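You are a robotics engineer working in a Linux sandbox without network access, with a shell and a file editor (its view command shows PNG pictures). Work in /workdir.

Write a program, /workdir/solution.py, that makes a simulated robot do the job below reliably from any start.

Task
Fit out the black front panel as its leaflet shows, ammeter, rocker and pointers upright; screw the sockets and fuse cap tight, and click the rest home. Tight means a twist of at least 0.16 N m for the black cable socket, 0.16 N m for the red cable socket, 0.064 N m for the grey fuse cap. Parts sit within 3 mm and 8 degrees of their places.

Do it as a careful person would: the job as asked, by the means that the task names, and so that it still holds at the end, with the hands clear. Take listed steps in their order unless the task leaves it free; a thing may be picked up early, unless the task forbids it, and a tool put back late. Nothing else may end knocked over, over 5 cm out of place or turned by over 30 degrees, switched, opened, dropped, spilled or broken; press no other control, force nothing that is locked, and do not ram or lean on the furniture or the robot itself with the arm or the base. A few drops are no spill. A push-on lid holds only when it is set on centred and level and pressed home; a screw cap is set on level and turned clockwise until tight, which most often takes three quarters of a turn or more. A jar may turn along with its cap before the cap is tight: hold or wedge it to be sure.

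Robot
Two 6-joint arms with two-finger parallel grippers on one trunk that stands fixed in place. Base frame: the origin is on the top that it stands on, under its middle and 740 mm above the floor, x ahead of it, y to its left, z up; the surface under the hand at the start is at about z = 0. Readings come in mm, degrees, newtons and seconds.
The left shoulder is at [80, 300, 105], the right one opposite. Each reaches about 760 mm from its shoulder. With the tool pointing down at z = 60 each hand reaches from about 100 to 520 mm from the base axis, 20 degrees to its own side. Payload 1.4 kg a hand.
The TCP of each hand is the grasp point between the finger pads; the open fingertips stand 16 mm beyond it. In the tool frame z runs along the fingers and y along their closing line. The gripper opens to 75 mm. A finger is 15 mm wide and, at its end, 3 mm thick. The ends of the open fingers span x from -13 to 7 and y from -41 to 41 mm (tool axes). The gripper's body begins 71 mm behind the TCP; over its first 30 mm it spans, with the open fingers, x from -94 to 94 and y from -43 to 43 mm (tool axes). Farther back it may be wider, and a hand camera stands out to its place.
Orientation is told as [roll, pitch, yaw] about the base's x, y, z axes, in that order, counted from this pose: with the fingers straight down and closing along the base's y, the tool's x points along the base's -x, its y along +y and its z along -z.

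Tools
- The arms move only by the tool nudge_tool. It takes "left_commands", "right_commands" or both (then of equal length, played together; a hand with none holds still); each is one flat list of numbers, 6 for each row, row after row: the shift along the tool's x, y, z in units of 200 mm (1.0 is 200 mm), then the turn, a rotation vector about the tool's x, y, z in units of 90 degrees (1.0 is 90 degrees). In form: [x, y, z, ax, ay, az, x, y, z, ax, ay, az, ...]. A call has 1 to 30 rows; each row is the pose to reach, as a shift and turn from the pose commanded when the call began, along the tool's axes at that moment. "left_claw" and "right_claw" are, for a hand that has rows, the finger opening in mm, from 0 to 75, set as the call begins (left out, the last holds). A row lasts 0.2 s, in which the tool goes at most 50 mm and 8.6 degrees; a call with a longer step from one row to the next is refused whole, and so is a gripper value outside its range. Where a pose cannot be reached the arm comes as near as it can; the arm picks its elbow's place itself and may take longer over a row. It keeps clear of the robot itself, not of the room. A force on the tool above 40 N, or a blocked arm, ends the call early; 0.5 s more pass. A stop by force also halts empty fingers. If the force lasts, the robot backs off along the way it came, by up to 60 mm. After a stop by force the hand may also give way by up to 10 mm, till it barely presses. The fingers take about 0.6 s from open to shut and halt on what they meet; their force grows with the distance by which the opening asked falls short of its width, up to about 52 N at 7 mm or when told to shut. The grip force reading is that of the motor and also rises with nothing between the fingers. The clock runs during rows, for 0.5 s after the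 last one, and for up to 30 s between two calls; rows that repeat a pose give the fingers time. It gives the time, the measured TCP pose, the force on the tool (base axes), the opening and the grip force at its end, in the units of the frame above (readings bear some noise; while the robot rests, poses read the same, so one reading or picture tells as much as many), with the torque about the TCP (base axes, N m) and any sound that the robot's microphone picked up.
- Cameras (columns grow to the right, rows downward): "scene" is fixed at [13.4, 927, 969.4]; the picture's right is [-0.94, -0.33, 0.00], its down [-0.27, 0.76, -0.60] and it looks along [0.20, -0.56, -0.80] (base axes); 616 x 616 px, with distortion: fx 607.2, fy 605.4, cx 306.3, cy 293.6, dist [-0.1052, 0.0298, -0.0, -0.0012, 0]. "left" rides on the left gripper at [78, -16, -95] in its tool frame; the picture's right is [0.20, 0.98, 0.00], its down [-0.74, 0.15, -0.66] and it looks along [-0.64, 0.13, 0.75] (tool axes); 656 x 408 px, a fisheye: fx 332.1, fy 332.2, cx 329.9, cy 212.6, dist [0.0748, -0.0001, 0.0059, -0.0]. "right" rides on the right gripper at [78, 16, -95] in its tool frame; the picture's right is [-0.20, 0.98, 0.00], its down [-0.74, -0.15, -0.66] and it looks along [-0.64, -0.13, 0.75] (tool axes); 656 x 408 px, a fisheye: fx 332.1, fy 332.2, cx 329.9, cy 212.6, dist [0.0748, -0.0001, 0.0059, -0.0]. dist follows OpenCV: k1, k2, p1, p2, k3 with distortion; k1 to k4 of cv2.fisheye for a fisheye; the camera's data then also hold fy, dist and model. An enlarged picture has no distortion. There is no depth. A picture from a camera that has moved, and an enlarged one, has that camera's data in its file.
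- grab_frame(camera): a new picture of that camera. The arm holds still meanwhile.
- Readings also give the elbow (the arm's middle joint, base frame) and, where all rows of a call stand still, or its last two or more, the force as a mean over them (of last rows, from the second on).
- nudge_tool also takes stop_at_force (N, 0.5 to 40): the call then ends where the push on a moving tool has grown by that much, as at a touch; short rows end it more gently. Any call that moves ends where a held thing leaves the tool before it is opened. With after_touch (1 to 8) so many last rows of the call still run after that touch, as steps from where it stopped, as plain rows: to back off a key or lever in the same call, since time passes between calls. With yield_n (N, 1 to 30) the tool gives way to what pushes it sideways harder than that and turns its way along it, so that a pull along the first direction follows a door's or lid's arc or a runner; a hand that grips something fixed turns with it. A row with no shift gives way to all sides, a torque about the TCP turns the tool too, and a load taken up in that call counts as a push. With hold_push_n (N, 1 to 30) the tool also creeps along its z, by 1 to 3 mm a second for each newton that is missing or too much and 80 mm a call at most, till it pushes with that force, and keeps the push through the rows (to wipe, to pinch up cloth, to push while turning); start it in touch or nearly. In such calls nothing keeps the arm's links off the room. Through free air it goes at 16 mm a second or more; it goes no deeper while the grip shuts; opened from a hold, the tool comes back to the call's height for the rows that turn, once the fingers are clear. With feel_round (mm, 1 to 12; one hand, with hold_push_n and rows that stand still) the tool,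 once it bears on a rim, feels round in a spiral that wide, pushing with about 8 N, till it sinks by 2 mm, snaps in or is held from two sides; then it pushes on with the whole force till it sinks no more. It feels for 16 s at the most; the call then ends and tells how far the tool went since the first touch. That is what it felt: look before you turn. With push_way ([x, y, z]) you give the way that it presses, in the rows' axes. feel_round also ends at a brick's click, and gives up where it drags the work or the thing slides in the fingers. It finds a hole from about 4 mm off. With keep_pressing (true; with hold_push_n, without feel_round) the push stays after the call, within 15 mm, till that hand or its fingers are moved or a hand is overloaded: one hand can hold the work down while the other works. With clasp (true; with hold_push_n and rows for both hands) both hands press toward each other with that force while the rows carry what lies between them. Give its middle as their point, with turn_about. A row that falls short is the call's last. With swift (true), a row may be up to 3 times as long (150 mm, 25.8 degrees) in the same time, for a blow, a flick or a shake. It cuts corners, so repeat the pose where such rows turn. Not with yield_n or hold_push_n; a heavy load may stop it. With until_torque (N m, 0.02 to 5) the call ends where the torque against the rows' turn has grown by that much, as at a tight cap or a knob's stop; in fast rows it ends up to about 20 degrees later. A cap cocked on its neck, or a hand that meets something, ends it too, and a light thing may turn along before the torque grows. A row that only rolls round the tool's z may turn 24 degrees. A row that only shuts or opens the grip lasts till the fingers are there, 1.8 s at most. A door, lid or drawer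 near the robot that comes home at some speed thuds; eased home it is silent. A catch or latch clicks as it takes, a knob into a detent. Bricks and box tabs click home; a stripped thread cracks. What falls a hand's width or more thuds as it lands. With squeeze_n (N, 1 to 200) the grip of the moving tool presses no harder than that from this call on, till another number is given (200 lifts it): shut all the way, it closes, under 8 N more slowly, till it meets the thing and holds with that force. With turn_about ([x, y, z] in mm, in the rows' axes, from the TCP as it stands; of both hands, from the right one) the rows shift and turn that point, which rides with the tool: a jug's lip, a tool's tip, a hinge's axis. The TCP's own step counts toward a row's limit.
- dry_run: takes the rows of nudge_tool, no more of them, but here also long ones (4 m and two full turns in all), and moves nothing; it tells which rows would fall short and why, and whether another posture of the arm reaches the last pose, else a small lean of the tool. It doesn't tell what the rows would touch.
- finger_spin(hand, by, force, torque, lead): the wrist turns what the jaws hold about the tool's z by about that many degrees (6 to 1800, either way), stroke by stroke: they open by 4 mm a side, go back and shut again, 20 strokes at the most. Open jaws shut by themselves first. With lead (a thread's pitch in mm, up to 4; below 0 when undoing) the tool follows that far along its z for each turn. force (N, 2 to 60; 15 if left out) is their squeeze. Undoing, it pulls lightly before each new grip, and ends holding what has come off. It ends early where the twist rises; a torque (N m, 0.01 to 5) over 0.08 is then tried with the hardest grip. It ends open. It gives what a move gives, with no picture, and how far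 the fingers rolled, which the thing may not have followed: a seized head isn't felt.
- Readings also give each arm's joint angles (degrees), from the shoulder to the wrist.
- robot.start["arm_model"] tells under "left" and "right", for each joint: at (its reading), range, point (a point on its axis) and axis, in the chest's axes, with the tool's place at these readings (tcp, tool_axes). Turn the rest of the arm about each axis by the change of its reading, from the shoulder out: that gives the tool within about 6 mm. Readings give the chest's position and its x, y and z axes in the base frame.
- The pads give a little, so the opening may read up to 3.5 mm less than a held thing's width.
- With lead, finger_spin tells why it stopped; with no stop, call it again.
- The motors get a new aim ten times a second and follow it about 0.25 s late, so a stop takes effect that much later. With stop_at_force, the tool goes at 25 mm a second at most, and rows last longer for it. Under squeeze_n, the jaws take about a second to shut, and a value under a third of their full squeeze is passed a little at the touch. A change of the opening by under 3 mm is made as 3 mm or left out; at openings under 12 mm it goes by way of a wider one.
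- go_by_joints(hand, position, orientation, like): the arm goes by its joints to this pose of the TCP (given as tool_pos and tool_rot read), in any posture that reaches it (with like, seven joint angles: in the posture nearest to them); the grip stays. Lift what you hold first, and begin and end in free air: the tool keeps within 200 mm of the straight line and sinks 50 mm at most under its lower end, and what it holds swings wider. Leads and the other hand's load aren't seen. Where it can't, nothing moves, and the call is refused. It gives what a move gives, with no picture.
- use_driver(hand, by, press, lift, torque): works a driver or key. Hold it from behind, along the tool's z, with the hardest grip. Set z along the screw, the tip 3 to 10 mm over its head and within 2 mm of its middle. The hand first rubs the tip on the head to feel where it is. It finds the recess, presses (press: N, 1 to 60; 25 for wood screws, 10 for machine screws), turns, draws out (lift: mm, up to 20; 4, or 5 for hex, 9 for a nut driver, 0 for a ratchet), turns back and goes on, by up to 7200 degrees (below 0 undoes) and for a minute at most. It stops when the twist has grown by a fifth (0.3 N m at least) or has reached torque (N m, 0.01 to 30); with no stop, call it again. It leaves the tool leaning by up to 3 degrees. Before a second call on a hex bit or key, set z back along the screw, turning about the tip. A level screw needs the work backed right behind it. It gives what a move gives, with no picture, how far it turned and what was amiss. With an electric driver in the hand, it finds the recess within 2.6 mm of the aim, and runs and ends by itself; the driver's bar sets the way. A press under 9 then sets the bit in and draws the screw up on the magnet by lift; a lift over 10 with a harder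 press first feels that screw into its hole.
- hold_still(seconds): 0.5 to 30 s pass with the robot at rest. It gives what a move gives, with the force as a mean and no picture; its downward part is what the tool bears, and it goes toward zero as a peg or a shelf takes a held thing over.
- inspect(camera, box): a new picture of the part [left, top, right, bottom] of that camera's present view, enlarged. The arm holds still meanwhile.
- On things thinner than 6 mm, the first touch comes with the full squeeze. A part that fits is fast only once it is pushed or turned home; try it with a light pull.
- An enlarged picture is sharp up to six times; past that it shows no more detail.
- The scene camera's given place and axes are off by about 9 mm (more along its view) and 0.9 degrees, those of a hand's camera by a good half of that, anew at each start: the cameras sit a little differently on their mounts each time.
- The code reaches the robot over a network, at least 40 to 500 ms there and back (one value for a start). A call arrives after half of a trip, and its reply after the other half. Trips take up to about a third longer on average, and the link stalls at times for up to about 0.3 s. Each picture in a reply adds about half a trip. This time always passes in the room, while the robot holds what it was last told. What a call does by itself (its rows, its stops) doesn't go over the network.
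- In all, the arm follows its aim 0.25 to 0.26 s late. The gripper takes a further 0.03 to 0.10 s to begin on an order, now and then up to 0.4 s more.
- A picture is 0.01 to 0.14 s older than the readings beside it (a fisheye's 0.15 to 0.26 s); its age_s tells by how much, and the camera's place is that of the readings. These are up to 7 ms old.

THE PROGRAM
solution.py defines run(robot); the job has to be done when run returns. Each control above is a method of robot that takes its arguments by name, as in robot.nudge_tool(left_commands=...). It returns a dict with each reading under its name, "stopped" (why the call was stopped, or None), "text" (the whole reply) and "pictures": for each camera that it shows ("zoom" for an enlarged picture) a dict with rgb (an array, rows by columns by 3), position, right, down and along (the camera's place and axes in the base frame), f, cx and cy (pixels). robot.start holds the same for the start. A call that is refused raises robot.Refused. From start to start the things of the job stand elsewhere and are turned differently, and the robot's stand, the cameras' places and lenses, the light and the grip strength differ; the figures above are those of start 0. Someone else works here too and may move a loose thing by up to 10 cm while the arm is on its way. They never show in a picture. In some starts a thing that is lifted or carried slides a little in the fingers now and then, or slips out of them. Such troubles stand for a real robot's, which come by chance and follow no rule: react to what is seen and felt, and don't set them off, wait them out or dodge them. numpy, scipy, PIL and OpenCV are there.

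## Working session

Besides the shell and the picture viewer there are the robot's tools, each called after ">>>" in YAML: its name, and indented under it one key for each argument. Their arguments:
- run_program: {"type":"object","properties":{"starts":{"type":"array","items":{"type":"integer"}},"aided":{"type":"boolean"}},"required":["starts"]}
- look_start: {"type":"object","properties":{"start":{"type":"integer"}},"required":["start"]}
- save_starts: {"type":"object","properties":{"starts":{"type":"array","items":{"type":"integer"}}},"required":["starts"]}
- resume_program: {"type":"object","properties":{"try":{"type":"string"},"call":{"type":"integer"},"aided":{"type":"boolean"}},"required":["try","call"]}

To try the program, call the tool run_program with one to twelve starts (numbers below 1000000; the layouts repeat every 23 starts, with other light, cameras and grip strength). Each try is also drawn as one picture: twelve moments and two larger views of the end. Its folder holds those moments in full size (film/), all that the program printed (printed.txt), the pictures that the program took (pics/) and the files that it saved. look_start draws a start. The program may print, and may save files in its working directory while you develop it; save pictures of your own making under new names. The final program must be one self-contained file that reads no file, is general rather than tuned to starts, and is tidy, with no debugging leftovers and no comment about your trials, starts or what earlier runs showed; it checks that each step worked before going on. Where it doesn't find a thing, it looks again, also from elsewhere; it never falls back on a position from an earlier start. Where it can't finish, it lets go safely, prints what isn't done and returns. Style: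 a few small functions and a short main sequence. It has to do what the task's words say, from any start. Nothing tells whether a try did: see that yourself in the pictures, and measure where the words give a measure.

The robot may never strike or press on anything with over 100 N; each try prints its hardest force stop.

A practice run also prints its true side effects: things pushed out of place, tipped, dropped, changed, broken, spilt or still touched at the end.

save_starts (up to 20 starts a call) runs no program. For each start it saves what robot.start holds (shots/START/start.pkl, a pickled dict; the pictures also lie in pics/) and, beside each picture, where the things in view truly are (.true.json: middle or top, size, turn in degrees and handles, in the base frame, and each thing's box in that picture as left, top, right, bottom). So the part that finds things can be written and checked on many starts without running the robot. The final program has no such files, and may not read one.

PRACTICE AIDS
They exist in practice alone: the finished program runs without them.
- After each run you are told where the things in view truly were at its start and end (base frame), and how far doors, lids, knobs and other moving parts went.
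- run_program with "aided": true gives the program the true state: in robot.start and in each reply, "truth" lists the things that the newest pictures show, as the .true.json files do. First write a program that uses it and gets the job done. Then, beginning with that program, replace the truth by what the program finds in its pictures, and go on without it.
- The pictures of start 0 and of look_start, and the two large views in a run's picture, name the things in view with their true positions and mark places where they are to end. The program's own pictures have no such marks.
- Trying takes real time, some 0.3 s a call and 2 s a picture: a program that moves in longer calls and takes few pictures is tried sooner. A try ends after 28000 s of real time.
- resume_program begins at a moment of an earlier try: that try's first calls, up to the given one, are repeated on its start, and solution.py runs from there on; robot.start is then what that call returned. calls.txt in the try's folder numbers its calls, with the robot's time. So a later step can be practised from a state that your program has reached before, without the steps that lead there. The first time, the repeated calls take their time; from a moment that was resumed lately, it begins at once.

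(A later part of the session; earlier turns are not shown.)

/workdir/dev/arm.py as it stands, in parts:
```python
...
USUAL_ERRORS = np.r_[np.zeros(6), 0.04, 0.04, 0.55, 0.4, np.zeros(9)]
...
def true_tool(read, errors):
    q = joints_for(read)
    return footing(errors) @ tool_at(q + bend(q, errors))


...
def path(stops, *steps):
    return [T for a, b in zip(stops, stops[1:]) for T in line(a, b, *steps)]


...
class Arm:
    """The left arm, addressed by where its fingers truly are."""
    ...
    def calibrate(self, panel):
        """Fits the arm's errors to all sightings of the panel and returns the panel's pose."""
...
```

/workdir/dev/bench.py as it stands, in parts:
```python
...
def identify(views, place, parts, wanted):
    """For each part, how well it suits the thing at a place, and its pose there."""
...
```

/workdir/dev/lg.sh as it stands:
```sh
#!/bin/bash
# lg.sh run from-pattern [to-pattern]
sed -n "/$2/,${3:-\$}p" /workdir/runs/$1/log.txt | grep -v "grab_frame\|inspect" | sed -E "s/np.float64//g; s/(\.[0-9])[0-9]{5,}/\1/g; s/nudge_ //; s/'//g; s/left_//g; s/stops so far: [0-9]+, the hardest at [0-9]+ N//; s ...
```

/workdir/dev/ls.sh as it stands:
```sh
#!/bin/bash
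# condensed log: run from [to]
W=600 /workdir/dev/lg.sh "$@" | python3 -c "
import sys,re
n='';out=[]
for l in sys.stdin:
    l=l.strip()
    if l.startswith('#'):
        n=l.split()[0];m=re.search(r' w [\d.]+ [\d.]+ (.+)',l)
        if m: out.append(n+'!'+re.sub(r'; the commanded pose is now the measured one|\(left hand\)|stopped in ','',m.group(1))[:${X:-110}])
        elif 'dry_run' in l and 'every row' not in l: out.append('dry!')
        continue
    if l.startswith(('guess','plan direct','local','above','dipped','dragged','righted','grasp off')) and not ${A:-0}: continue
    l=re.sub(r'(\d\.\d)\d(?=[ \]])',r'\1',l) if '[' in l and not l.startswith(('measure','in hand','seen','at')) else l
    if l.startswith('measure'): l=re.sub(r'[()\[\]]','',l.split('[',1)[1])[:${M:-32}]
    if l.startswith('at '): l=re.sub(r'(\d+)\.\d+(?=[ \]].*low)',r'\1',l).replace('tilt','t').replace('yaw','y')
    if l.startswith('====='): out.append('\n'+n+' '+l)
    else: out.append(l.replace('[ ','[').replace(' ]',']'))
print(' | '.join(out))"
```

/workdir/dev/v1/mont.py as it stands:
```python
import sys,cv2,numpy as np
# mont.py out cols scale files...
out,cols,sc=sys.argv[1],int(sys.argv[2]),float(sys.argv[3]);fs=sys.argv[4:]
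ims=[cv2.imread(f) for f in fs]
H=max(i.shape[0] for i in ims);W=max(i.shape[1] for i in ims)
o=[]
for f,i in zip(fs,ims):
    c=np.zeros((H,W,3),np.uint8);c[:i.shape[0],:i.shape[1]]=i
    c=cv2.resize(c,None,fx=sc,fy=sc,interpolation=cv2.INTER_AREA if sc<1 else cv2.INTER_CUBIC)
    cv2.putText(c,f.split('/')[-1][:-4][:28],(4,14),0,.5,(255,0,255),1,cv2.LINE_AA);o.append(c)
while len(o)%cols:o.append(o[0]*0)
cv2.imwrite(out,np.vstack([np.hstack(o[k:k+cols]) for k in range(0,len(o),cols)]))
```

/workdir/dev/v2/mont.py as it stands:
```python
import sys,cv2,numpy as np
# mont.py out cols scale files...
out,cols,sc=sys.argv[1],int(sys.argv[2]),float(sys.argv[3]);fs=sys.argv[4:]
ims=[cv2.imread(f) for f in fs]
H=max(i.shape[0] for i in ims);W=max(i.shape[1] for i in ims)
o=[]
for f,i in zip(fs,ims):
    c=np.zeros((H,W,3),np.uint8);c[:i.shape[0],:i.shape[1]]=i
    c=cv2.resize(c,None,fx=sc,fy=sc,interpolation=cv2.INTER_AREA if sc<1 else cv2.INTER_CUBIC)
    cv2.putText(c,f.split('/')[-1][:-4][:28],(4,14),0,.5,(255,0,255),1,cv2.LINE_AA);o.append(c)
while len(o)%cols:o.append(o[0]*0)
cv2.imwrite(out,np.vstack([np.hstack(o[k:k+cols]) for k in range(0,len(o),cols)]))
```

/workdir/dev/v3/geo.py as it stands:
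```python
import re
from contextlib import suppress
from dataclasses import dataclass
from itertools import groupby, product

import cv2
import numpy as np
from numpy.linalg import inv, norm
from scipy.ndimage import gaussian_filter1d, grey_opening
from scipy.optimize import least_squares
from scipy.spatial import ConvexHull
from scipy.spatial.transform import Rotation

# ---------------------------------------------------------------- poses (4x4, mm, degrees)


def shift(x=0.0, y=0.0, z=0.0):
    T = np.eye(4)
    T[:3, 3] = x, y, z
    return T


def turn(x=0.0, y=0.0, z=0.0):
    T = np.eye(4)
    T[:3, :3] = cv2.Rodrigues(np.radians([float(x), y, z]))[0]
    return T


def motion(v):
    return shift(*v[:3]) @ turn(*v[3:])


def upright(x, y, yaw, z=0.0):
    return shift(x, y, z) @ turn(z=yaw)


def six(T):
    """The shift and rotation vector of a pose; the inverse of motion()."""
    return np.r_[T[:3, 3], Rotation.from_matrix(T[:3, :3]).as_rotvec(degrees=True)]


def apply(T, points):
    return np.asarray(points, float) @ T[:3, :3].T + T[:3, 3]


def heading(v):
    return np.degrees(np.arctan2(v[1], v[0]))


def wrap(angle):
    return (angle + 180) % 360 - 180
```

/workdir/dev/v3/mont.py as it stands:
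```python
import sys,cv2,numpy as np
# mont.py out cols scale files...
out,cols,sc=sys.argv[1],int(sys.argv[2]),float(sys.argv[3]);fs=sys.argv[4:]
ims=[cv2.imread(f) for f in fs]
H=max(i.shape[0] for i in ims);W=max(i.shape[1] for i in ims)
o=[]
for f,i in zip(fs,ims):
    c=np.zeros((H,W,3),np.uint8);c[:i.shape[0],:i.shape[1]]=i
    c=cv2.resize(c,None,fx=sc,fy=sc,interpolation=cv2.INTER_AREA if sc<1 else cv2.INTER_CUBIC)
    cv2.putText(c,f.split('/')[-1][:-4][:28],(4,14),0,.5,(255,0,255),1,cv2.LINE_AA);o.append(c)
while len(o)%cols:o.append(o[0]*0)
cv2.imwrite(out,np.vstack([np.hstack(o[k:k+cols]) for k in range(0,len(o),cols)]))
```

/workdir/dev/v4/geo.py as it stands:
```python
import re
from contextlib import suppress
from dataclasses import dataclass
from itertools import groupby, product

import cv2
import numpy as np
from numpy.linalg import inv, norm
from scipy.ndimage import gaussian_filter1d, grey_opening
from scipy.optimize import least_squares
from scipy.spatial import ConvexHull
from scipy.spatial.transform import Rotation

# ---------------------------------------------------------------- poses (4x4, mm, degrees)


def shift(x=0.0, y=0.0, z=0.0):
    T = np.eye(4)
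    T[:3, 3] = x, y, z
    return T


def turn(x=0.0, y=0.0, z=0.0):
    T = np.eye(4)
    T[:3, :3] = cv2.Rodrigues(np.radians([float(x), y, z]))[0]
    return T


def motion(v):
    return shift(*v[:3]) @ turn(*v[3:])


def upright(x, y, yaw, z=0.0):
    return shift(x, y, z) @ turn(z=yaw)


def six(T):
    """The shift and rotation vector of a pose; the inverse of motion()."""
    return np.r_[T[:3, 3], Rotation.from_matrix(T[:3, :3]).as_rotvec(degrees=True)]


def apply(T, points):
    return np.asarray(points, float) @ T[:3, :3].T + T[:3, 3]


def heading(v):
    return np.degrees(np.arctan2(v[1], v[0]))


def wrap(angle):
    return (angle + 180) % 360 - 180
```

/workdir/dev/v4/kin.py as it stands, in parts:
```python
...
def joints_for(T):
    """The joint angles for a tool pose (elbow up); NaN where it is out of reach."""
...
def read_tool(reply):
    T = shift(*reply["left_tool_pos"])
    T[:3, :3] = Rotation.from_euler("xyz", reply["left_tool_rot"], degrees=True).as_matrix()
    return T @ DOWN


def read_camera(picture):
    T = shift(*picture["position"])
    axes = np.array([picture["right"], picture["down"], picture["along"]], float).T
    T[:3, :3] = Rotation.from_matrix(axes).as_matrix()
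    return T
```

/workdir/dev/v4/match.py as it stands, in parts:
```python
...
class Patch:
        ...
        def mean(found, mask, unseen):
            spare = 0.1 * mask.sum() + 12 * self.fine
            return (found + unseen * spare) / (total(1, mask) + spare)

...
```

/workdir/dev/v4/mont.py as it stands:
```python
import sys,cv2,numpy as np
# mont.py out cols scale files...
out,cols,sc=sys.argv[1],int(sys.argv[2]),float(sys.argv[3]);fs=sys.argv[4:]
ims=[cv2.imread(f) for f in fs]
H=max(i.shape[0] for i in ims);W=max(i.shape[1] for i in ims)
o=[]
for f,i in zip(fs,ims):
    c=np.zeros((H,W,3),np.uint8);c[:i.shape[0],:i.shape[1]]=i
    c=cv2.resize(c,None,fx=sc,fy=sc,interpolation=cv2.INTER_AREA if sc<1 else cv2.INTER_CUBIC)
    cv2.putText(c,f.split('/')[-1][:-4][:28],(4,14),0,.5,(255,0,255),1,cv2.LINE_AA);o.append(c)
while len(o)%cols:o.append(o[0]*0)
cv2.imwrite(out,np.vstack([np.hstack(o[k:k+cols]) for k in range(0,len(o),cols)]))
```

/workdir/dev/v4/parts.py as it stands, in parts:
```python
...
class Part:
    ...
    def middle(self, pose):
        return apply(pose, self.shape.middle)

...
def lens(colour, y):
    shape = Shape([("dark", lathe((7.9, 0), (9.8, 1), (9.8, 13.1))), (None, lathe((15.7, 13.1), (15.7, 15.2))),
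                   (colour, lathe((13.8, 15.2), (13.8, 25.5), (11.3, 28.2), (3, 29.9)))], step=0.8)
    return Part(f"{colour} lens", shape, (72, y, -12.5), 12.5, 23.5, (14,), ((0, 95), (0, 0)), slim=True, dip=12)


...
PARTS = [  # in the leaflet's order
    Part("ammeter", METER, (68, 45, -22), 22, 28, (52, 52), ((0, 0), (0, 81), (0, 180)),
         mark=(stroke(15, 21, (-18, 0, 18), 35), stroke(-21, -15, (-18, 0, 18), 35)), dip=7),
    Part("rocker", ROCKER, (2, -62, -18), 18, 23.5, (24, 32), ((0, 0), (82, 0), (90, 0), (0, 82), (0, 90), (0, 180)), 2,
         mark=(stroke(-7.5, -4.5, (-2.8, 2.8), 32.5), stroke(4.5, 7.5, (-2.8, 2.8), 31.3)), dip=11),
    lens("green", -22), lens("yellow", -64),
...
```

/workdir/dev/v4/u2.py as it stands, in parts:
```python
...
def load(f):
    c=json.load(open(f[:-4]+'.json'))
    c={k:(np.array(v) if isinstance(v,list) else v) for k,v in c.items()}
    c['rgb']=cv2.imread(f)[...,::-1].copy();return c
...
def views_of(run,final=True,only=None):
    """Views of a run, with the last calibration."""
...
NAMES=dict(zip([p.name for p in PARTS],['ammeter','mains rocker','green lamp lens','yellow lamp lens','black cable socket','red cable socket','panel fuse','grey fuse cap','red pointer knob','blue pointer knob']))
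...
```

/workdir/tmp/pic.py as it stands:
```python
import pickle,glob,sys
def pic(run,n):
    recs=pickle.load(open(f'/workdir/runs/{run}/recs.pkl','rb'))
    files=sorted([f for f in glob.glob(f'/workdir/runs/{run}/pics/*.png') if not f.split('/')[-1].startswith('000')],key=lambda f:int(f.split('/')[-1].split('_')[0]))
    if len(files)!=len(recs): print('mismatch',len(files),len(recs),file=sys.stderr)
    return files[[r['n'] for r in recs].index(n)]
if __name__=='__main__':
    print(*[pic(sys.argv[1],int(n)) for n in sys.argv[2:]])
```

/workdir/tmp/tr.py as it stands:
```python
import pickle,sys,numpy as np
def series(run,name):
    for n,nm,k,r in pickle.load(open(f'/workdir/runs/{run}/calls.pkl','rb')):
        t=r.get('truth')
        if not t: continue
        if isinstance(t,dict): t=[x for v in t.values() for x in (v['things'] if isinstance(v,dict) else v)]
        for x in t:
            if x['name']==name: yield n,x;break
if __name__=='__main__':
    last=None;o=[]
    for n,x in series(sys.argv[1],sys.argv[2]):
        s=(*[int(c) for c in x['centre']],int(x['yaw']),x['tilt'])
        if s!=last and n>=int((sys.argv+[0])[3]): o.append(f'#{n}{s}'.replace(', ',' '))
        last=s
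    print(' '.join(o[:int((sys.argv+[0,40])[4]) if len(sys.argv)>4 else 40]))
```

```bash
cd /workdir; python3 dev/mont.py tmp/m.png 4 0.6 $(python3 tmp/pic.py 026_start2 227 230) $(python3 tmp/pic.py 026_start11 173 180) runs/026_start2/s227_yellowlens.png runs/026_start2/s230_yellowlens.png runs/026_start11/s173_yellowlens.png runs/026_start11/s180_yellowlens.png; python3 tmp/tr.py 026_start2 "yellow lens" 200 10;  python3 tmp/tr.py 026_start11 "yellow lens" 160 10
```

```text
(no output)
```

View /workdir/tmp/m.png

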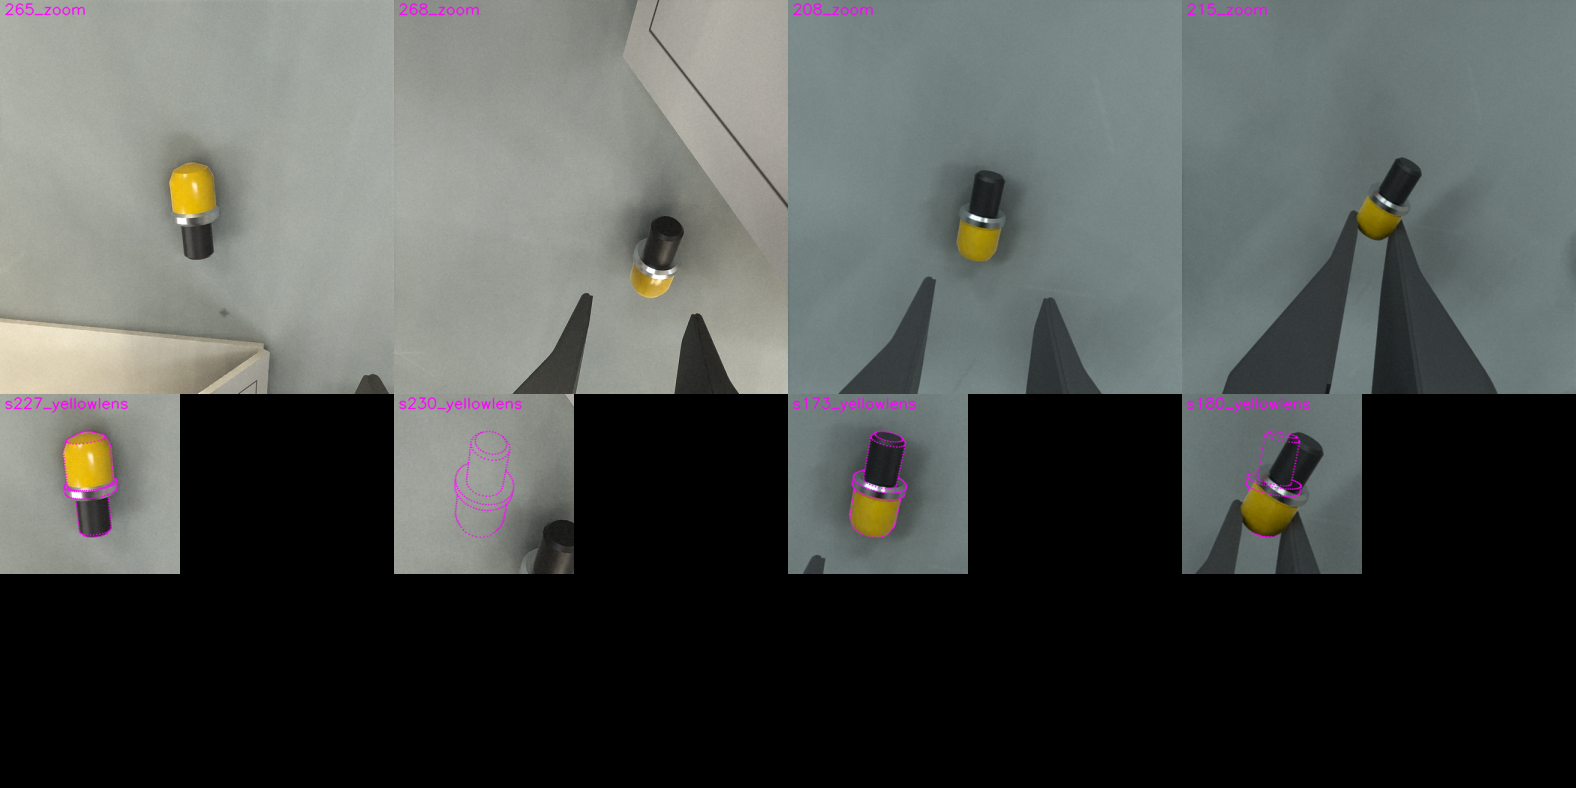

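```bash
cd /workdir; cat dev/u2.py | head -40; cat > tmp/j1.py <<'E'
import sys,pickle; sys.path.insert(0,'/workdir/dev')
exec(open('/workdir/dev/geo.py').read()); exec(open('/workdir/dev/kin.py').read())
np.set_printoptions(precision=1,suppress=True,linewidth=200)
run=sys.argv[1]; C=pickle.load(open(f'/workdir/runs/{run}/calls.pkl','rb')); R=pickle.load(open(f'/workdir/runs/{run}/recs.pkl','rb'))
print(R[-1]['errors'])
for n,nm,k,r in C:
    if n in map(int,sys.argv[2:]) and 'left_tool_pos' in r:
        print(n,r['left_tool_pos'],r['left_tool_rot'],r['left_joint angles'],joints_for(read_tool(r)))
E
python3 tmp/j1.py 026_start2 226 229 261 263; python3 tmp/j1.py 026_start10 120 122;  python3 tmp/j1.py 026_start0 334 336 338 340; python3 - <<'E'
import pickle
C=pickle.load(open('/workdir/runs/026_start2/calls.pkl','rb'))
for n,nm,k,r in C:
    if n in (227,230): print(n,r.keys(), str(r.get('truth'))[:600])
E
```

```text
import pickle,json,glob,sys,time
for f in ('geo','kin','vis','models'): exec(open(f'/workdir/dev/{f}.py').read())
np.set_printoptions(precision=2,suppress=True,linewidth=170)
def campose(c):
    T=np.eye(4);T[:3,:3]=Rotation.from_matrix(np.array([c['right'],c['down'],c['along']]).T).as_matrix();T[:3,3]=c['position'];return T
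def toolpose(r):
    T=shift(*r['left_tool_pos']);T[:3,:3]=Rotation.from_euler('xyz',r['left_tool_rot'],degrees=True).as_matrix()@np.diag([-1.,1,-1]);return T
def load(f):
    c=json.load(open(f[:-4]+'.json'))
    c={k:(np.array(v) if isinstance(v,list) else v) for k,v in c.items()}
    c['rgb']=cv2.imread(f)[...,::-1].copy();return c
def save(f,im): cv2.imwrite(f,np.ascontiguousarray(im[...,::-1]))
def draw(view,items,s=2,box=None,im=None):
    im=view.lens['rgb'] if im is None else im;o=np.zeros(2)
    if box is not None: im=im[max(box[1],0):box[3],max(box[0],0):box[2]];o=np.maximum(box[:2],0)
    im=cv2.resize(im,None,fx=s,fy=s,interpolation=cv2.INTER_CUBIC)
    for sh,T in items:
        for u in view.edges(sh,T)[1]: cv2.circle(im,tuple(np.round(((u-o+.5)*s-.5)*16).astype(int)),12,(255,0,255),-1,cv2.LINE_AA,4)
    return im
def tile(ims,cols):
    H=max(i.shape[0] for i in ims);W=max(i.shape[1] for i in ims);o=[]
    for i in ims:
        c=np.zeros((H,W,3),np.uint8);c[:i.shape[0],:i.shape[1]]=i;o.append(c)
    while len(o)%cols:o.append(o[0]*0)
    return np.vstack([np.hstack(o[k:k+cols]) for k in range(0,len(o),cols)])

from scipy.spatial import cKDTree
def fit_params(build,x0,sig,reaches=(2,1,.6,.4,.3),step=.02,verbose=True):
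    """build(x)-> list of (view,shape,pose)"""
    x0=np.array(x0,float);x=x0.copy();sig=np.array(sig,float)
    for reach in reaches:
        data=[]
        for v,sh,T in build(x):
            m=match_edges(v,sh,T,reach);p,n,aim,w,spread=m
            u=v.pixels(apply(T,p));data.append((u+n*(aim-(u*n).sum(1))[:,None],n,w,spread))
        def res(x):
            o=[]
            for (v,sh,T),(m,n,w,spread) in zip(build(x),data):
                _,u,a,_=v.edges(sh,T)
                f=lambda n:np.c_[n[:,0]**2-n[:,1]**2,2*n[:,0]*n[:,1]]*15
[ 0.  -0.2  0.1  2.2  0.1 -2.5  0.   0.   0.5  0.4  0.1 -1.3 -4.1  0.1 -0.4 -0.2 -0.9 -0.4 -0.3]
226 [540.0, 178.7, 127.9] [-15.2, 0.1, 79.8] [8.9, 38.2, 0.0, 54.8, 71.8, 89.6, 88.8] [ 8.9 38.2 54.8 71.8 89.6 88.8]
229 [569.5, 182.8, 73.5] [6.4, -17.7, -82.1] [12.8, 58.5, 0.0, 28.2, 80.6, 76.0, -66.7] [ 12.8  58.5  28.2  80.7  75.9 -66.7]
261 [503.9, 201.6, 115.2] [5.8, -6.7, -55.8] [16.1, 45.1, 0.0, 43.4, 82.6, 90.2, -39.4] [ 16.1  45.1  43.3  82.7  90.2 -39.4]
263 [548.0, 172.5, 67.0] [17.0, -1.5, -80.3] [21.4, 45.3, 0.0, 56.8, 62.5, 97.5, -59.7] [ 21.4  45.4  56.5  62.7  97.4 -59.7]
[ 0.   0.4 -0.  -0.1  1.  -1.8  0.   0.   0.6  0.3  2.1 -2.1 -1.  -0.1  0.1  0.1 -2.2 -0.1 -1. ]
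120 [539.6, 86.0, 112.0] [-16.8, -13.5, 26.6] [20.0, 51.0, 0.0, 35.5, 72.2, 87.9, 44.9] [20.  50.9 35.7 72.1 87.9 45. ]
122 [569.0, 77.4, 58.2] [-2.1, -24.2, 0.3] [24.2, 65.3, 0.0, 19.8, 71.9, 97.8, 22.5] [24.2 64.7 21.  71.3 97.9 22.5]
[ 0.  -0.2 -0.2  0.   2.4  1.9  0.   0.   0.5  0.5  6.5 -5.3 -2.8  0.1  0.2  0.1 -0.1 -0.4 -0.2]
334 [377.1, 716.7, 125.2] [18.1, -1.4, -40.1] [-48.1, 44.0, 0.0, 46.1, 71.8, 89.3, -87.9] [-48.2  44.   46.   71.8  89.2 -87.9]
336 [402.3, 727.3, 81.9] [-0.3, -24.9, 51.9] [-51.4, 58.7, 0.0, 27.5, 68.9, 89.9, 0.4] [-51.4  58.9  27.1  69.1  89.9   0.5]
338 [403.6, 735.1, 67.5] [-0.2, -24.7, 55.9] [-51.5, 62.3, 0.0, 23.9, 69.2, 91.6, 3.9] [-51.5  62.3  23.9  69.2  91.6   4. ]
340 [403.4, 734.9, 59.8] [0.0, -23.6, 56.9] [-51.4, 65.7, 0.0, 18.5, 72.3, 92.2, 5.0] [-51.4  65.8  18.5  72.3  92.2   5. ]
227 dict_keys(['stopped', 'text', '3.51 times; it has an f, cx and cy of its own', 'truth']) [{'name': 'panel fuse', 'centre': [161.0, 247.0, 19.0], 'size': [10.0, 10.0, 38.0], 'yaw': -8.0, 'tilt': 0, 'foot_top_z': [0.0, 38.0]}, {'name': 'ammeter', 'centre': [443.0, 445.0, 46.0], 'size': [52.0, 52.0, 35.0], 'yaw': -90.0, 'tilt': 0, 'foot_top_z': [28.0, 63.0]}, {'name': 'mains rocker', 'centre': [377.0, 338.0, 49.0], 'size': [24.0, 32.0, 34.0], 'yaw': -90.0, 'tilt': 0, 'foot_top_z': [32.0, 66.0]}, {'name': 'green lamp lens', 'centre': [447.0, 378.0, 53.0], 'size': [16.0, 16.0, 30.0], 'yaw': -74.0, 'tilt': 0, 'foot_top_z': [38.0, 68.0]}, {'name': 'yellow lamp lens', 'centre': [557.0, 19
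230 dict_keys(['stopped', 'text', '2.35 times; it has an f, cx and cy of its own', 'truth']) [{'name': 'panel fuse', 'centre': [161.0, 247.0, 19.0], 'size': [10.0, 10.0, 38.0], 'yaw': -8.0, 'tilt': 0, 'foot_top_z': [0.0, 38.0]}, {'name': 'ammeter', 'centre': [443.0, 445.0, 46.0], 'size': [52.0, 52.0, 35.0], 'yaw': -90.0, 'tilt': 0, 'foot_top_z': [28.0, 63.0]}, {'name': 'mains rocker', 'centre': [377.0, 338.0, 49.0], 'size': [24.0, 32.0, 34.0], 'yaw': -90.0, 'tilt': 0, 'foot_top_z': [32.0, 66.0]}, {'name': 'green lamp lens', 'centre': [447.0, 378.0, 53.0], 'size': [16.0, 16.0, 30.0], 'yaw': -74.0, 'tilt': 0, 'foot_top_z': [38.0, 68.0]}, {'name': 'yellow lamp lens', 'centre': [557.0, 19
```

```bash
cd /workdir; sed -n 40,80p dev/u2.py; cat > tmp/j2.py <<'E'
import sys; sys.path.insert(0,'/workdir/dev'); sys.path.insert(0,'/workdir/tmp')
import re,pickle,glob,numpy as np
# confirm offsets in all 026 runs vs. radius
out=[]
for run in sorted(glob.glob('/workdir/runs/02[56]_*')):
    L=open(run+'/log.txt').read().split('\n'); pos=None
    for l in L:
        m=re.search(r' t [\d.]+ \[([-\d.]+), ([-\d.]+), ([-\d.]+)\]',l)
        if m: pos=np.array([float(x) for x in m.groups()])
        m=re.search(r'confirm \[(.*?)\] \[(.*?)\] ([-\d.]+) ([-\d.]+)',l)
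        if m:
            d=np.array(m.group(1).split(),float); out.append((np.hypot(pos[0]-60,pos[1]-300),np.hypot(*d[:2]),float(m.group(3)),run[-12:]))
out.sort()
a=np.array([o[:3] for o in out])
for lo,hi in ((0,150),(150,250),(250,350),(350,420),(420,470),(470,600)):
    s=a[(a[:,0]>=lo)&(a[:,0]<hi)]; print(lo,hi,len(s),np.percentile(s[:,1],[50,90,100]).round(1),(s[:,2]<0.15).sum())
print([(int(o[0]),round(o[1],1),o[2],o[3]) for o in out if o[1]>7])
E
python3 tmp/j2.py
```

```text
                f=lambda n:np.c_[n[:,0]**2-n[:,1]**2,2*n[:,0]*n[:,1]]*15
                _,i=cKDTree(np.c_[u,f(a)]).query(np.c_[m,f(n)]);o.append(((m-u[i])*a[i]).sum(1)*np.sign((a[i]*n).sum(1))/spread)
            return np.concatenate(o)
        w=np.concatenate([d[2] for d in data]);e=res(x)
        J=np.array([np.clip((res(x+step*d)-e)/step,-60,60) for d in np.eye(len(x))]).T;dx=np.zeros(len(x));Pm=np.diag(3/sig**2)
        for _ in range(8):
            t=w/(1+(e+J@dx)**2);dx=-np.linalg.solve((J.T*t)@J+Pm,(J.T*t)@e+Pm@(x-x0))
        x+=dx
    if verbose: print('support',np.mean(w*(abs(e+J@dx)<2)).round(2),'sd',np.sqrt(np.diag(inv((J.T*t)@J+Pm))))
    return x
for f in ('parts','match','arm','panel','bench','plan'): exec(open(f'/workdir/dev/{f}.py').read())
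def note(*a): print(*a)
def views_of(run,final=True,only=None):
    """Views of a run, with the last calibration."""
    recs=pickle.load(open(f'/workdir/runs/{run}/recs.pkl','rb'))
    files=[f for f in sorted(glob.glob(f'/workdir/runs/{run}/pics/*.png'),key=lambda f:int(f.split('/')[-1].split('_')[0])) if not f.split('/')[-1].startswith('000')]
    files=files[:len(recs)]
    V=[];E=np.r_[recs[-1]['errors'],-2,0,0][:19]
    for r,f in zip(recs,files):
        if only is not None and r['n'] not in only: continue
        lens=dict(r['lens'],rgb=cv2.imread(f)[...,::-1].copy())
        cam,pose=r['camera'],r['pose']
        if final:
            M=inv(pose)@cam@inv(motion(r['errors'][10:16]));pose=true_tool(r['read'],E);cam=pose@M@motion(E[10:16])
        v=View(lens,cam,[(FINGERS[s],pose@shift(y=s*r['width']/2)) for s in FINGERS]);v.tag=r['tag'];v.n=r['n'];v.pose=pose;v.file=f;v.width=r['width'];V.append(v)
    return V
def rect(v,P,z,xr,yr,s=2):
    xs=np.arange(xr[1],xr[0],-1/s);ys=np.arange(yr[1],yr[0],-1/s)
    c=apply(P,np.stack(np.meshgrid(xs,ys,[z],indexing='ij'),-1).reshape(-1,3))
    u=v.pixels(c).reshape(len(xs),-1,2).astype(np.float32)
    im=cv2.remap(v.lens['rgb'],u[...,0],u[...,1],cv2.INTER_CUBIC)
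    for x in range(-1000,1000,50):
        i=int((xr[1]-x)*s);j=int((yr[1]-x)*s)
        if 0<=i<im.shape[0]: im[i,::4]=(255,0,255);cv2.putText(im,str(x),(0,i),0,.35,(255,255,0))
        if 0<=j<im.shape[1]: im[::4,j]=(255,0,255);cv2.putText(im,str(x),(j,10),0,.35,(255,255,0))
    return im
NAMES=dict(zip([p.name for p in PARTS],['ammeter','mains rocker','green lamp lens','yellow lamp lens','black cable socket','red cable socket','panel fuse','grey fuse cap','red pointer knob','blue pointer knob']))
LAY=pickle.load(open('/workdir/tmp/layouts.pkl','rb'))
def cover(V,P):
    for v in V: v.cover(FIXTURE,P);v.cover(STAND,np.eye(4))
    return V
0 150 12 [1.3 2.5 2.6] 0
150 250 74 [1.3 2.2 3.6] 0
250 350 54 [ 1.5  3.5 10.5] 1
350 420 30 [ 1.9  3.7 13.5] 1
420 470 18 [2.1 4.2 4.9] 0
470 600 26 [ 3.2 13.  14.4] 6
[(251, np.float64(10.5), 0.0, 's/026_start4'), (264, np.float64(7.9), 0.52, '/026_start13'), (353, np.float64(13.5), 0.0, '/026_start13'), (522, np.float64(14.4), 0.01, 's/026_start2'), (524, np.float64(13.0), 0.01, 's/026_start2'), (526, np.float64(13.7), 0.01, 's/026_start2'), (534, np.float64(11.6), 0.01, 's/026_start2'), (540, np.float64(12.9), 0.01, 's/026_start2'), (555, np.float64(13.0), 0.47, '/026_start10')]
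```

```bash
cd /workdir; cat > tmp/j3.py <<'E'
import sys; sys.path.insert(0,'/workdir/dev'); sys.path.insert(0,'/workdir/tmp')
exec(open('/workdir/dev/u2.py').read())
from tr import series
run=sys.argv[1]; part=[p for p in PARTS if p.name==sys.argv[2]][0]; ns=list(map(int,sys.argv[3:]))
R={r['n']:r for r in pickle.load(open(f'/workdir/runs/{run}/recs.pkl','rb'))}
tr=dict(series(run,NAMES[part.name]))
for v in views_of(run,final=False,only=ns):
    c=np.array(tr[v.n]['centre']); f=list(identify([v],c,[part],part)); s,_,T=max(f,key=lambda m:m[0])
    print(v.n,'read',R[v.n]['read'][:3,3],'q',joints_for(R[v.n]['read']),'truth',c,'seen-truth',part.middle(T)-c,round(float(s),2),{k:x for k,x in v.lens.items() if 'age' in k})
E
python3 tmp/j3.py 026_start2 "yellow lens" 227 230 233 236 262 264; python3 tmp/j3.py 026_start10 "green lens" 121 123; grep -n "#228\|#229" runs/026_start2/log.txt | cut -c1-300; sed -n 225,232p runs/026_start2/calls.txt | cut -c1-200
```

```text
227 read [539.23 178.37 127.56] q [ 8.98 38.02 55.12 71.72 89.54 88.87] truth [557. 190.   8.] seen-truth [-10.92   1.23  -0.16] 0.4 {'age_s': 0.223}
230 read [573.42 180.82  77.84] q [ 12.93  59.14  26.2   80.94  75.93 -66.56] truth [557. 190.   8.] seen-truth [ 19.76 -15.15   6.95] 0.1 {'age_s': 0.218}
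233 read [540.58 179.89 127.98] q [ 8.86 38.37 54.42 72.06 89.76 88.78] truth [557. 190.   8.] seen-truth [-10.27   1.25  -0.16] 0.4 {'age_s': 0.218}
236 read [589.   178.14  73.86] q [ 12.7   63.07  19.89  80.87  75.45 -66.92] truth [557. 190.   8.] seen-truth [ 22.82 -12.74   6.95] 0.09 {'age_s': 0.224}
262 read [504.33 200.01 115.47] q [ 16.25  45.41  42.77  82.93  90.14 -39.42] truth [557. 190.   8.] seen-truth [-7.14 -1.31 -0.16] 0.39 {'age_s': 0.221}
264 read [548.27 172.22  65.54] q [ 21.39  45.59  56.49  62.57  97.41 -59.68] truth [557. 190.   8.] seen-truth [-9.67  1.45 -0.16] 0.45 {'age_s': 0.227}
121 read [539.77  86.14 112.52] q [19.96 51.08 35.23 72.35 87.85 44.87] truth [588.  80.   8.] seen-truth [-4.02  2.97 -0.16] 0.52 {'age_s': 0.18}
123 read [570.07  76.81  60.59] q [24.24 67.15 15.58 73.97 97.8  22.42] truth [588.  80.   8.] seen-truth [10.67  3.35 -0.16] 0.45 {'age_s': 0.166}
348:[  963] #228 nudge_ 30 {'left_claw': np.float64(29.70000000000023)} t 483.6 [477.2, 208.6, 142.7] F [4.8, -1.0, 2.1] Tz 0.06 w 29.4 0.0 
349:[  966] #229 nudge_ 7 {'left_claw': np.float64(29.70000000000023)} t 485.6 [569.5, 182.8, 73.5] F [-9.5, 2.0, -3.0] Tz -0.02 w 29.4 0.1 
225 469.8 s nudge_tool
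226 472.0 s nudge_tool
227 472.1 s inspect
228 483.6 s nudge_tool
229 485.6 s nudge_tool
230 485.7 s inspect
231 492.8 s nudge_tool
232 494.7 s nudge_tool
```

```bash
cd /workdir; cat > tmp/j4.py <<'E'
import pickle,glob,numpy as np,sys
D=[]
for run in sorted(glob.glob(f'/workdir/runs/{sys.argv[1]}_*')):
    C={n:(nm,k,r) for n,nm,k,r in pickle.load(open(run+'/calls.pkl','rb'))}
    for r in pickle.load(open(run+'/recs.pkl','rb')):
        p=C.get(r['n']-1)
        if p and 'left_tool_pos' in p[2]: D.append((np.linalg.norm(r['read'][:3,3]-p[2]['left_tool_pos']),np.hypot(*(r['read'][:2,3]-(60,300))),len(p[1].get('left_commands',[]))//6,r['n']))
D=np.array(D); print(len(D),np.percentile(D[:,0],[25,50,75,90,99]).round(2))
for lo,hi in ((0,150),(150,250),(250,350),(350,420),(420,470),(470,600)):
    s=D[(D[:,1]>=lo)&(D[:,1]<hi)]; print(lo,hi,len(s),np.percentile(s[:,0],[50,90,100]).round(1))
s=D[D[:,3]<20]; print('calib',np.percentile(s[:,0],[50,90,100]).round(1))
E
python3 tmp/j4.py 026
```

```text
1007 [0.43 0.68 0.98 1.29 2.04]
0 150 69 [0.5 1.  1.6]
150 250 290 [0.7 1.3 2. ]
250 350 373 [0.7 1.2 2.6]
350 420 155 [0.7 1.4 2.4]
420 470 61 [0.8 1.3 1.7]
470 600 59 [0.8 2.5 6.2]
calib [0.7 1.1 1.6]
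```

```bash
cd /workdir; cat > tmp/j5.py <<'E'
import pickle,glob,numpy as np,sys
np.set_printoptions(precision=2,suppress=True,linewidth=200)
D=[];k=0
for run in sorted(glob.glob(f'/workdir/runs/{sys.argv[1]}_*')):
    C={n:(nm,k,r) for n,nm,k,r in pickle.load(open(run+'/calls.pkl','rb'))}
    R={r['n']:r for r in pickle.load(open(run+'/recs.pkl','rb'))}
    for n,r in R.items():
        if n-1 in R and 'left_tool_pos' in C[n-2][2]:
            a=np.array(C[n-2][2]['left_tool_pos']); D.append(np.r_[R[n-1]['read'][:3,3]-a,r['read'][:3,3]-R[n-1]['read'][:3,3]])
D=np.array(D); print(D[:12]); print(np.median(np.linalg.norm(D[:,:3],axis=1)),np.median(np.linalg.norm(D[:,3:],axis=1)))
print({k:v for k,v in r['lens'].items()})
E
python3 tmp/j5.py 026; grep -B1 "hold_s" runs/026_start2/log.txt | cut -c1-140 | head -12
```

```text
[[-0.99 -0.56 -0.1  -0.    0.    0.  ]
 [-0.55 -0.77  0.02 -0.01 -0.01 -0.  ]
 [ 0.08 -0.43  0.14 -0.   -0.1   0.  ]
 [ 0.56  0.15  0.23 -0.03 -0.02 -0.01]
 [-0.41  0.14  0.34 -0.02 -0.01 -0.02]
 [ 0.07  0.25 -0.5  -0.06 -0.02 -0.09]
 [ 0.74 -0.46  0.   -0.1   0.09 -0.11]
 [ 0.19  0.14  0.26 -0.01  0.   -0.  ]
 [ 0.03  0.1   0.16 -0.   -0.01 -0.01]
 [-0.31 -0.05  0.26 -0.01 -0.01 -0.01]
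 [-0.06  0.4   0.4  -0.02 -0.01 -0.02]
 [ 0.14  0.01 -0.03 -0.01 -0.   -0.01]]
0.8230413285254844 0.014399680961888194
{'position': array([298. , 276.9, 240.5]), 'right': array([-0.2 ,  0.98, -0.01]), 'down': array([0.74, 0.16, 0.66]), 'along': array([ 0.64,  0.13, -0.75]), 'f': 1173.7, 'cx': 295.0, 'cy': 710.9, 'age_s': 0.21}
[  606] #142 nudge_ 3 {'left_claw': 0.0, 'squeeze_n': 13} t 282.9 [227.9, 533.0, 19.9] F [-0.3, 1.8, 1.0] Tz -0.03 w 14.6 7.7 
[  608] #143 hold_s 0 {'seconds': 1} t 284.5 [227.9, 533.0, 19.9] F [-0.7, 1.5, 2.5] Tz 0.0 w 14.6 8.1 
--
[  664] #161 nudge_ 3 {'left_claw': 0.0, 'squeeze_n': 13} t 319.8 [199.0, 99.3, 17.1] F [-0.9, 0.9, 1.9] Tz -0.04 w 12.9 11.6 
[  667] #162 hold_s 0 {'seconds': 1} t 321.4 [199.0, 99.3, 17.1] F [-0.7, 1.0, 1.3] Tz -0.04 w 12.9 12.2 
--
[  781] #189 nudge_ 3 {'left_claw': 0.0, 'squeeze_n': 13} t 382.9 [83.6, 500.4, 22.8] F [-1.0, -0.6, -0.1] Tz 0.0 w 12.7 16.6 
[  784] #190 hold_s 0 {'seconds': 1} t 384.5 [83.6, 500.4, 22.8] F [0.5, -0.8, -0.4] Tz -0.01 w 12.7 15.7 
--
[ 1157] #269 nudge_ 3 {'left_claw': 0.0, 'squeeze_n': 13} t 614.9 [555.4, 178.3, 21.3] F [-1.5, 0.3, 0.5] Tz 0.02 w 13.1 12.5 
[ 1159] #270 hold_s 0 {'seconds': 1} t 616.5 [555.5, 178.3, 21.3] F [-0.8, -0.3, 1.2] Tz -0.01 w 13.1 12.2 
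```

```bash
cd /workdir; cat > tmp/j6.py <<'E'
exec(open('/workdir/dev/u2.py').read())
PAN=pickle.load(open('/workdir/tmp/pan.pkl','rb'))
for run in sorted(glob.glob('/workdir/runs/026_*')):
    st=pickle.load(open(sorted(glob.glob(run+'/state*.pkl'))[0],'rb'))
    C={n:(nm,k,r) for n,nm,k,r in pickle.load(open(run+'/calls.pkl','rb'))}
    R=pickle.load(open(run+'/recs.pkl','rb'))
    r=R[0]; M=inv(r['pose'])@r['camera']@inv(motion(r['errors'][10:16]))
    o=[]
    for mode in (0,1):
        arm=Arm.__new__(Arm); arm.mount=M; arm.errors=USUAL_ERRORS; arm.sightings=[]
        for read,seen in st['sightings']:
            n=[x['n'] for x in R if np.allclose(x['read'],read)][0]
            arm.sightings.append((read_tool(C[n-1][2]) if mode else read,seen))
        P=arm.calibrate(st['panel']); m=M@motion(arm.errors[10:16])
        g=np.array([six(inv(seen)@inv(P)@true_tool(read,arm.errors)@m) for read,seen in arm.sightings])
        o.append(np.r_[np.sqrt((g[:,:3]**2).mean()),np.sqrt((g[:,3:]**2).mean())])
    dp=[norm(apply(read_tool(C[x['n']-1][2]),M[:3,3])-x['lens']['position']) for x in R if 'left_tool_pos' in C[x['n']-1][2]]
    print(run[-7:],o[0],o[1],M[:3,3],six(M)[3:],np.percentile(dp,[50,90,100]))
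E
python3 tmp/j6.py
```

```text
_start0 [0.31 0.09] [0.36 0.08] [ 77.84 -16.47 -95.4 ] [-34.38 -28.06  74.75] [0.62 0.99 1.62]
_start1 [0.37 0.09] [0.36 0.09] [ 77.39 -15.73 -95.33] [-34.29 -27.94  74.74] [0.57 1.18 1.48]
start10 [0.32 0.11] [0.36 0.1 ] [ 78.41 -16.13 -95.32] [-34.44 -27.9   74.71] [0.73 1.05 2.2 ]
start11 [0.5  0.17] [0.52 0.17] [ 78.14 -16.5  -95.94] [-34.37 -27.98  74.74] [0.54 1.04 1.91]
start12 [0.33 0.12] [0.33 0.11] [ 77.6  -16.63 -95.61] [-34.25 -27.9   74.67] [0.62 1.05 2.18]
start13 [0.35 0.08] [0.31 0.08] [ 78.06 -15.53 -95.55] [-34.43 -27.99  74.75] [0.77 1.32 1.68]
start19 [0.36 0.1 ] [0.28 0.1 ] [ 75.45 -16.23 -93.64] [-34.36 -27.98  74.73] [0.85 1.39 1.68]
_start2 [0.3 0.1] [0.31 0.09] [ 78.2  -16.8  -95.68] [-34.32 -27.95  74.67] [0.81 1.59 4.39]
start20 [0.56 0.18] [0.64 0.2 ] [ 77.11 -16.   -95.62] [-34.34 -27.93  74.73] [0.71 1.33 2.67]
start21 [0.36 0.11] [0.3  0.11] [ 78.3  -16.26 -95.34] [-34.29 -27.91  74.71] [0.6  0.88 1.3 ]
_start4 [0.28 0.09] [0.35 0.1 ] [ 78.46 -16.36 -95.3 ] [-34.33 -27.97  74.78] [0.78 1.22 1.8 ]
_start8 [0.91 0.22] [0.84 0.22] [ 77.46 -16.37 -95.61] [-34.37 -28.01  74.7 ] [0.54 0.97 1.94]
```

```bash
cd /workdir; cat > tmp/j7.py <<'E'
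exec(open('/workdir/dev/u2.py').read())
np.set_printoptions(precision=2,suppress=True,linewidth=200)
for run in sorted(glob.glob('/workdir/runs/026_*')):
    C={n:(nm,k,r) for n,nm,k,r in pickle.load(open(run+'/calls.pkl','rb'))}
    R=pickle.load(open(run+'/recs.pkl','rb'))
    m=np.array([six(inv(read_tool(C[x['n']-1][2]))@read_camera(x['lens'])) for x in R if 'left_tool_pos' in C[x['n']-1][2]])
    print(run[-7:],np.median(m,0),m.std(0))
E
python3 tmp/j7.py; grep -h "hold_s" runs/026_start19/log.txt | head -3 | cut -c1-200
```

```text
_start0 [ 78.11 -16.58 -95.57 -34.35 -27.99  74.7 ] [0.43 0.37 0.28 0.05 0.05 0.04]
_start1 [ 77.55 -15.91 -95.52 -34.34 -27.94  74.71] [0.43 0.43 0.22 0.05 0.05 0.03]
start10 [ 78.24 -16.12 -95.69 -34.37 -27.93  74.75] [0.44 0.44 0.34 0.05 0.07 0.05]
start11 [ 78.19 -16.4  -95.74 -34.36 -28.    74.72] [0.4  0.43 0.26 0.05 0.05 0.04]
start12 [ 77.99 -16.49 -95.53 -34.36 -27.89  74.63] [0.45 0.36 0.26 0.06 0.05 0.05]
start13 [ 77.61 -15.76 -95.69 -34.36 -27.96  74.7 ] [0.53 0.47 0.23 0.04 0.04 0.04]
start19 [ 75.85 -15.99 -93.44 -34.33 -27.97  74.71] [0.46 0.53 0.23 0.05 0.05 0.04]
_start2 [ 77.93 -16.37 -95.64 -34.34 -27.94  74.69] [0.66 0.55 0.57 0.17 0.07 0.07]
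start20 [ 77.6  -16.22 -95.47 -34.37 -27.92  74.69] [0.42 0.38 0.29 0.08 0.06 0.05]
start21 [ 78.26 -16.29 -95.62 -34.28 -27.93  74.64] [0.34 0.41 0.21 0.06 0.07 0.05]
_start4 [ 78.06 -16.11 -95.52 -34.32 -27.96  74.74] [0.42 0.42 0.2  0.06 0.06 0.04]
_start8 [ 77.54 -16.42 -95.46 -34.36 -27.98  74.71] [0.37 0.41 0.26 0.05 0.05 0.04]
[  658] #153 hold_s 0 {'seconds': 1} t 322.9 [195.9, 88.7, 19.9] F [1.2, -0.8, 0.5] Tz 0.03 w 12.7 15.5 
[  930] #223 hold_s 0 {'seconds': 1} t 465.2 [198.0, 96.8, 19.0] F [0.7, -1.2, 0.7] Tz 0.01 w 12.7 15.5 
[ 1051] #253 hold_s 0 {'seconds': 1} t 533.3 [102.2, 524.5, 20.9] F [-0.7, -1.2, 1.0] Tz -0.04 w 13.0 8.1 
```

```bash
cd /workdir; cat > tmp/j8.py <<'E'
import re,glob,numpy as np,collections,sys
D=collections.defaultdict(list)
for run in sorted(glob.glob(f'/workdir/runs/{sys.argv[1]}_*')):
    L=[l for l in open(run+'/log.txt').read().split('\n')]; stage=''
    for i,l in enumerate(L):
        if '=====' in l: part=l.split('===== ')[1]
        if 'grasp off' in l: stage='take'
        if 'folded' in l: stage='fold'
        m=re.search(r'in hand \[(.*?)\] ([-\d.]+)',l)
        if m: D[part.split()[-1],stage].append((float(m.group(2)),run.split('start')[1],re.search(r'#(\d+)',L[i-1]).group(1))); stage='bring'
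for k,v in sorted(D.items()):
    s=np.array([x[0] for x in v]); print(k,len(s),np.percentile(s,[0,10,50]).round(2),[x for x in sorted(v)[:4] if x[0]<0.4])
E
python3 tmp/j8.py 026; for s in 0 1 12 13; do dev/ls.sh 026_start$s "===== rocker" "/DONE/" | grep -o "wiggled.*" | cut -c1-900; done
```

```text
('ammeter', 'bring') 12 [0.59 0.6  0.66] []
('ammeter', 'take') 13 [0.57 0.6  0.63] []
('cap', 'bring') 13 [0.39 0.45 0.49] [(0.39, '12', '550')]
('cap', 'take') 11 [0.48 0.51 0.55] []
('fuse', 'bring') 10 [0.49 0.56 0.64] []
('fuse', 'take') 10 [0.47 0.53 0.66] []
('knob', 'bring') 23 [0.48 0.54 0.62] []
('knob', 'take') 20 [0.51 0.54 0.6 ] []
('lens', 'bring') 21 [0.42 0.62 0.67] []
('lens', 'fold') 32 [0.26 0.31 0.55] [(0.26, '1', '235'), (0.27, '8', '287'), (0.31, '0', '313'), (0.31, '19', '164')]
('lens', 'take') 49 [0.21 0.64 0.76] [(0.21, '11', '180'), (0.33, '2', '145')]
('rocker', 'bring') 12 [0.37 0.48 0.54] [(0.37, '11', '77')]
('rocker', 'take') 25 [0.22 0.45 0.6 ] [(0.22, '8', '80'), (0.31, '13', '82')]
('socket', 'bring') 20 [0.46 0.46 0.51] []
('socket', 'take') 24 [0.39 0.43 0.51] [(0.39, '11', '258')]
wiggled 45 [-2.2 -0.1 -6.6 -0.4 1.3 -0.0] | sunk 45 [-0.4 1.4 -15.5 0.4 0.5 -0.1] | eased 45 [-0.2 1.5 -16.4 0.3 0.3 0.0] | touch [-2.5 -0.2 -0.6 -0.0 -0.4 0.1] | pressed 20 [-3.1 -0.8 1.3 -0.0 -0.4 -0.1] | pressed 27 [-2.8 -0.3 2.1 -0.0 -0.4 -0.2] | pressed 34 [-1.1 -0.2 6.1 -0.0 0.3 -0.2] | seen [1.67 -0.02 -2.69 -0.12 0.16 -0.2] 0.4 | MISHAP the rocker is not fast | touch [-1.4 -0.1 -0.1 0.4 -0.5 -0.1] | pressed 20 [-2.6 0.9 1.7 0.0 -0.6 -0.2] | #110!heard: snap | pressed 27 [-2.1 1.2 2.8 -0.0 -0.3 -0.2] | DONE rocker 1
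wiggled 45 [-1.7 -1.0 -5.3 -1.2 0.9 -0.3] | sunk 45 [0.5 0.2 -11.9 -0.3 -0.1 -0.1] | sunk 45 [0.6 0. -16.8 -0.2 -0.4 -0.1] | eased 45 [0.5 0.1 -16.6 -0.2 -0.4 -0.1] | touch [-2.4 -0.3 1.0 -0.1 -0.3 -0.0] | pressed 20 [-4.3 0.7 3.4 -0.0 -0.6 -0.1] | pressed 27 [-4.1 0.8 4.1 0.0 -0.8 -0.1] | pressed 34 [-3.7 0.6 5.2 0.0 -0.6 -0.1] | seen [0.59 0.3 -1.35 0.49 1.16 2.15] 0.41 | MISHAP the rocker is not fast | touch [-0.7 1.5 1.7 -0.2 -0.2 0.2] | pressed 20 [-2. 0.4 3.9 0.2 -0.3 0.6] | pressed 27 [-2.1 0.2 4.4 0.2 -0.3 0.7] | pressed 34 [-0.5 -0.9 7.9 0.7 0.1 0.6] | seen [1.22 0.56 -2.2 -1.1 0.24 -0.14] 0.32 | MISHAP the rocker is not fast | touch [-3.9 -1.4 1.7 0.3 -0.4 0.2] | pressed 20 [-4.2 -0.9 4.0 0.1 -0.8 0.5] | pressed 27 [-5.1 -0.1 4.8 0.1 -0.9 0.3] | #179!heard: snap | pressed 34 [-3.7 1.0 8.1 -0.4 -0.3 0.3] | DONE rocker 2
wiggled 45 [-2.0 1.2 -8.0 -0.0 1.3 -0.0] | sunk 45 [0.0 3.0 -16.9 0.8 0.4 0.0] | eased 45 [0.3 2.4 -17.3 0.7 0.1 0.0] | touch [-0.8 0.9 -1.4 -0.3 -0.4 0.3] | pressed 20 [-2.5 -0.1 1.2 0.2 -0.1 0.6] | pressed 27 [-1.8 0.3 2.4 0.3 -0.1 0.5] | pressed 34 [-0.4 -1.0 7.4 0.9 0.4 0.4] | seen [0.87 0.67 0.48 -0.8 -0.66 -0.2] 0.38 | MISHAP the rocker is not fast | touch [-2.7 -1.7 -1.5 0.5 -0.6 -0.0] | pressed 20 [-3.3 -1.2 1.1 0.1 -0.8 -0.0] | pressed 27 [-3.4 -1.0 2.2 0.0 -0.8 -0.0] | #140!heard: snap | pressed 34 [-1.6 0.9 6.1 -0.6 -0.1 -0.1] | DONE rocker 1
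wiggled 45 [-3.7 -1.9 -9.6 -0.7 2.0 -0.5] | sunk 45 [-1.1 0.8 -17.7 0.1 0.8 -0.1] | eased 45 [-0.7 0.5 -17.7 0.2 0.2 -0.1] | touch [-0.5 0.9 -0.5 -0.2 -0.1 0.3] | pressed 20 [-1.3 0.6 2.6 0.4 -0.4 0.2] | pressed 27 [-1.5 0.4 3.8 0.5 -0.5 0.2] | pressed 34 [-0.3 -0.7 7.1 1.2 -0.2 0.2] | seen [1.33 0.78 0.33 0.6 -0.91 0.74] 0.37 | MISHAP the rocker is not fast | touch [-1.2 -1.0 -0.9 0.5 -0.5 -0.3] | pressed 20 [-1.9 0.2 2.6 -0.0 -0.7 -0.2] | pressed 27 [-1.8 0.1 3.8 -0.1 -0.8 -0.1] | #154!heard: snap | pressed 34 [-0.5 1.9 7.2 -0.5 -0.5 -0.0] | DONE rocker 1
```

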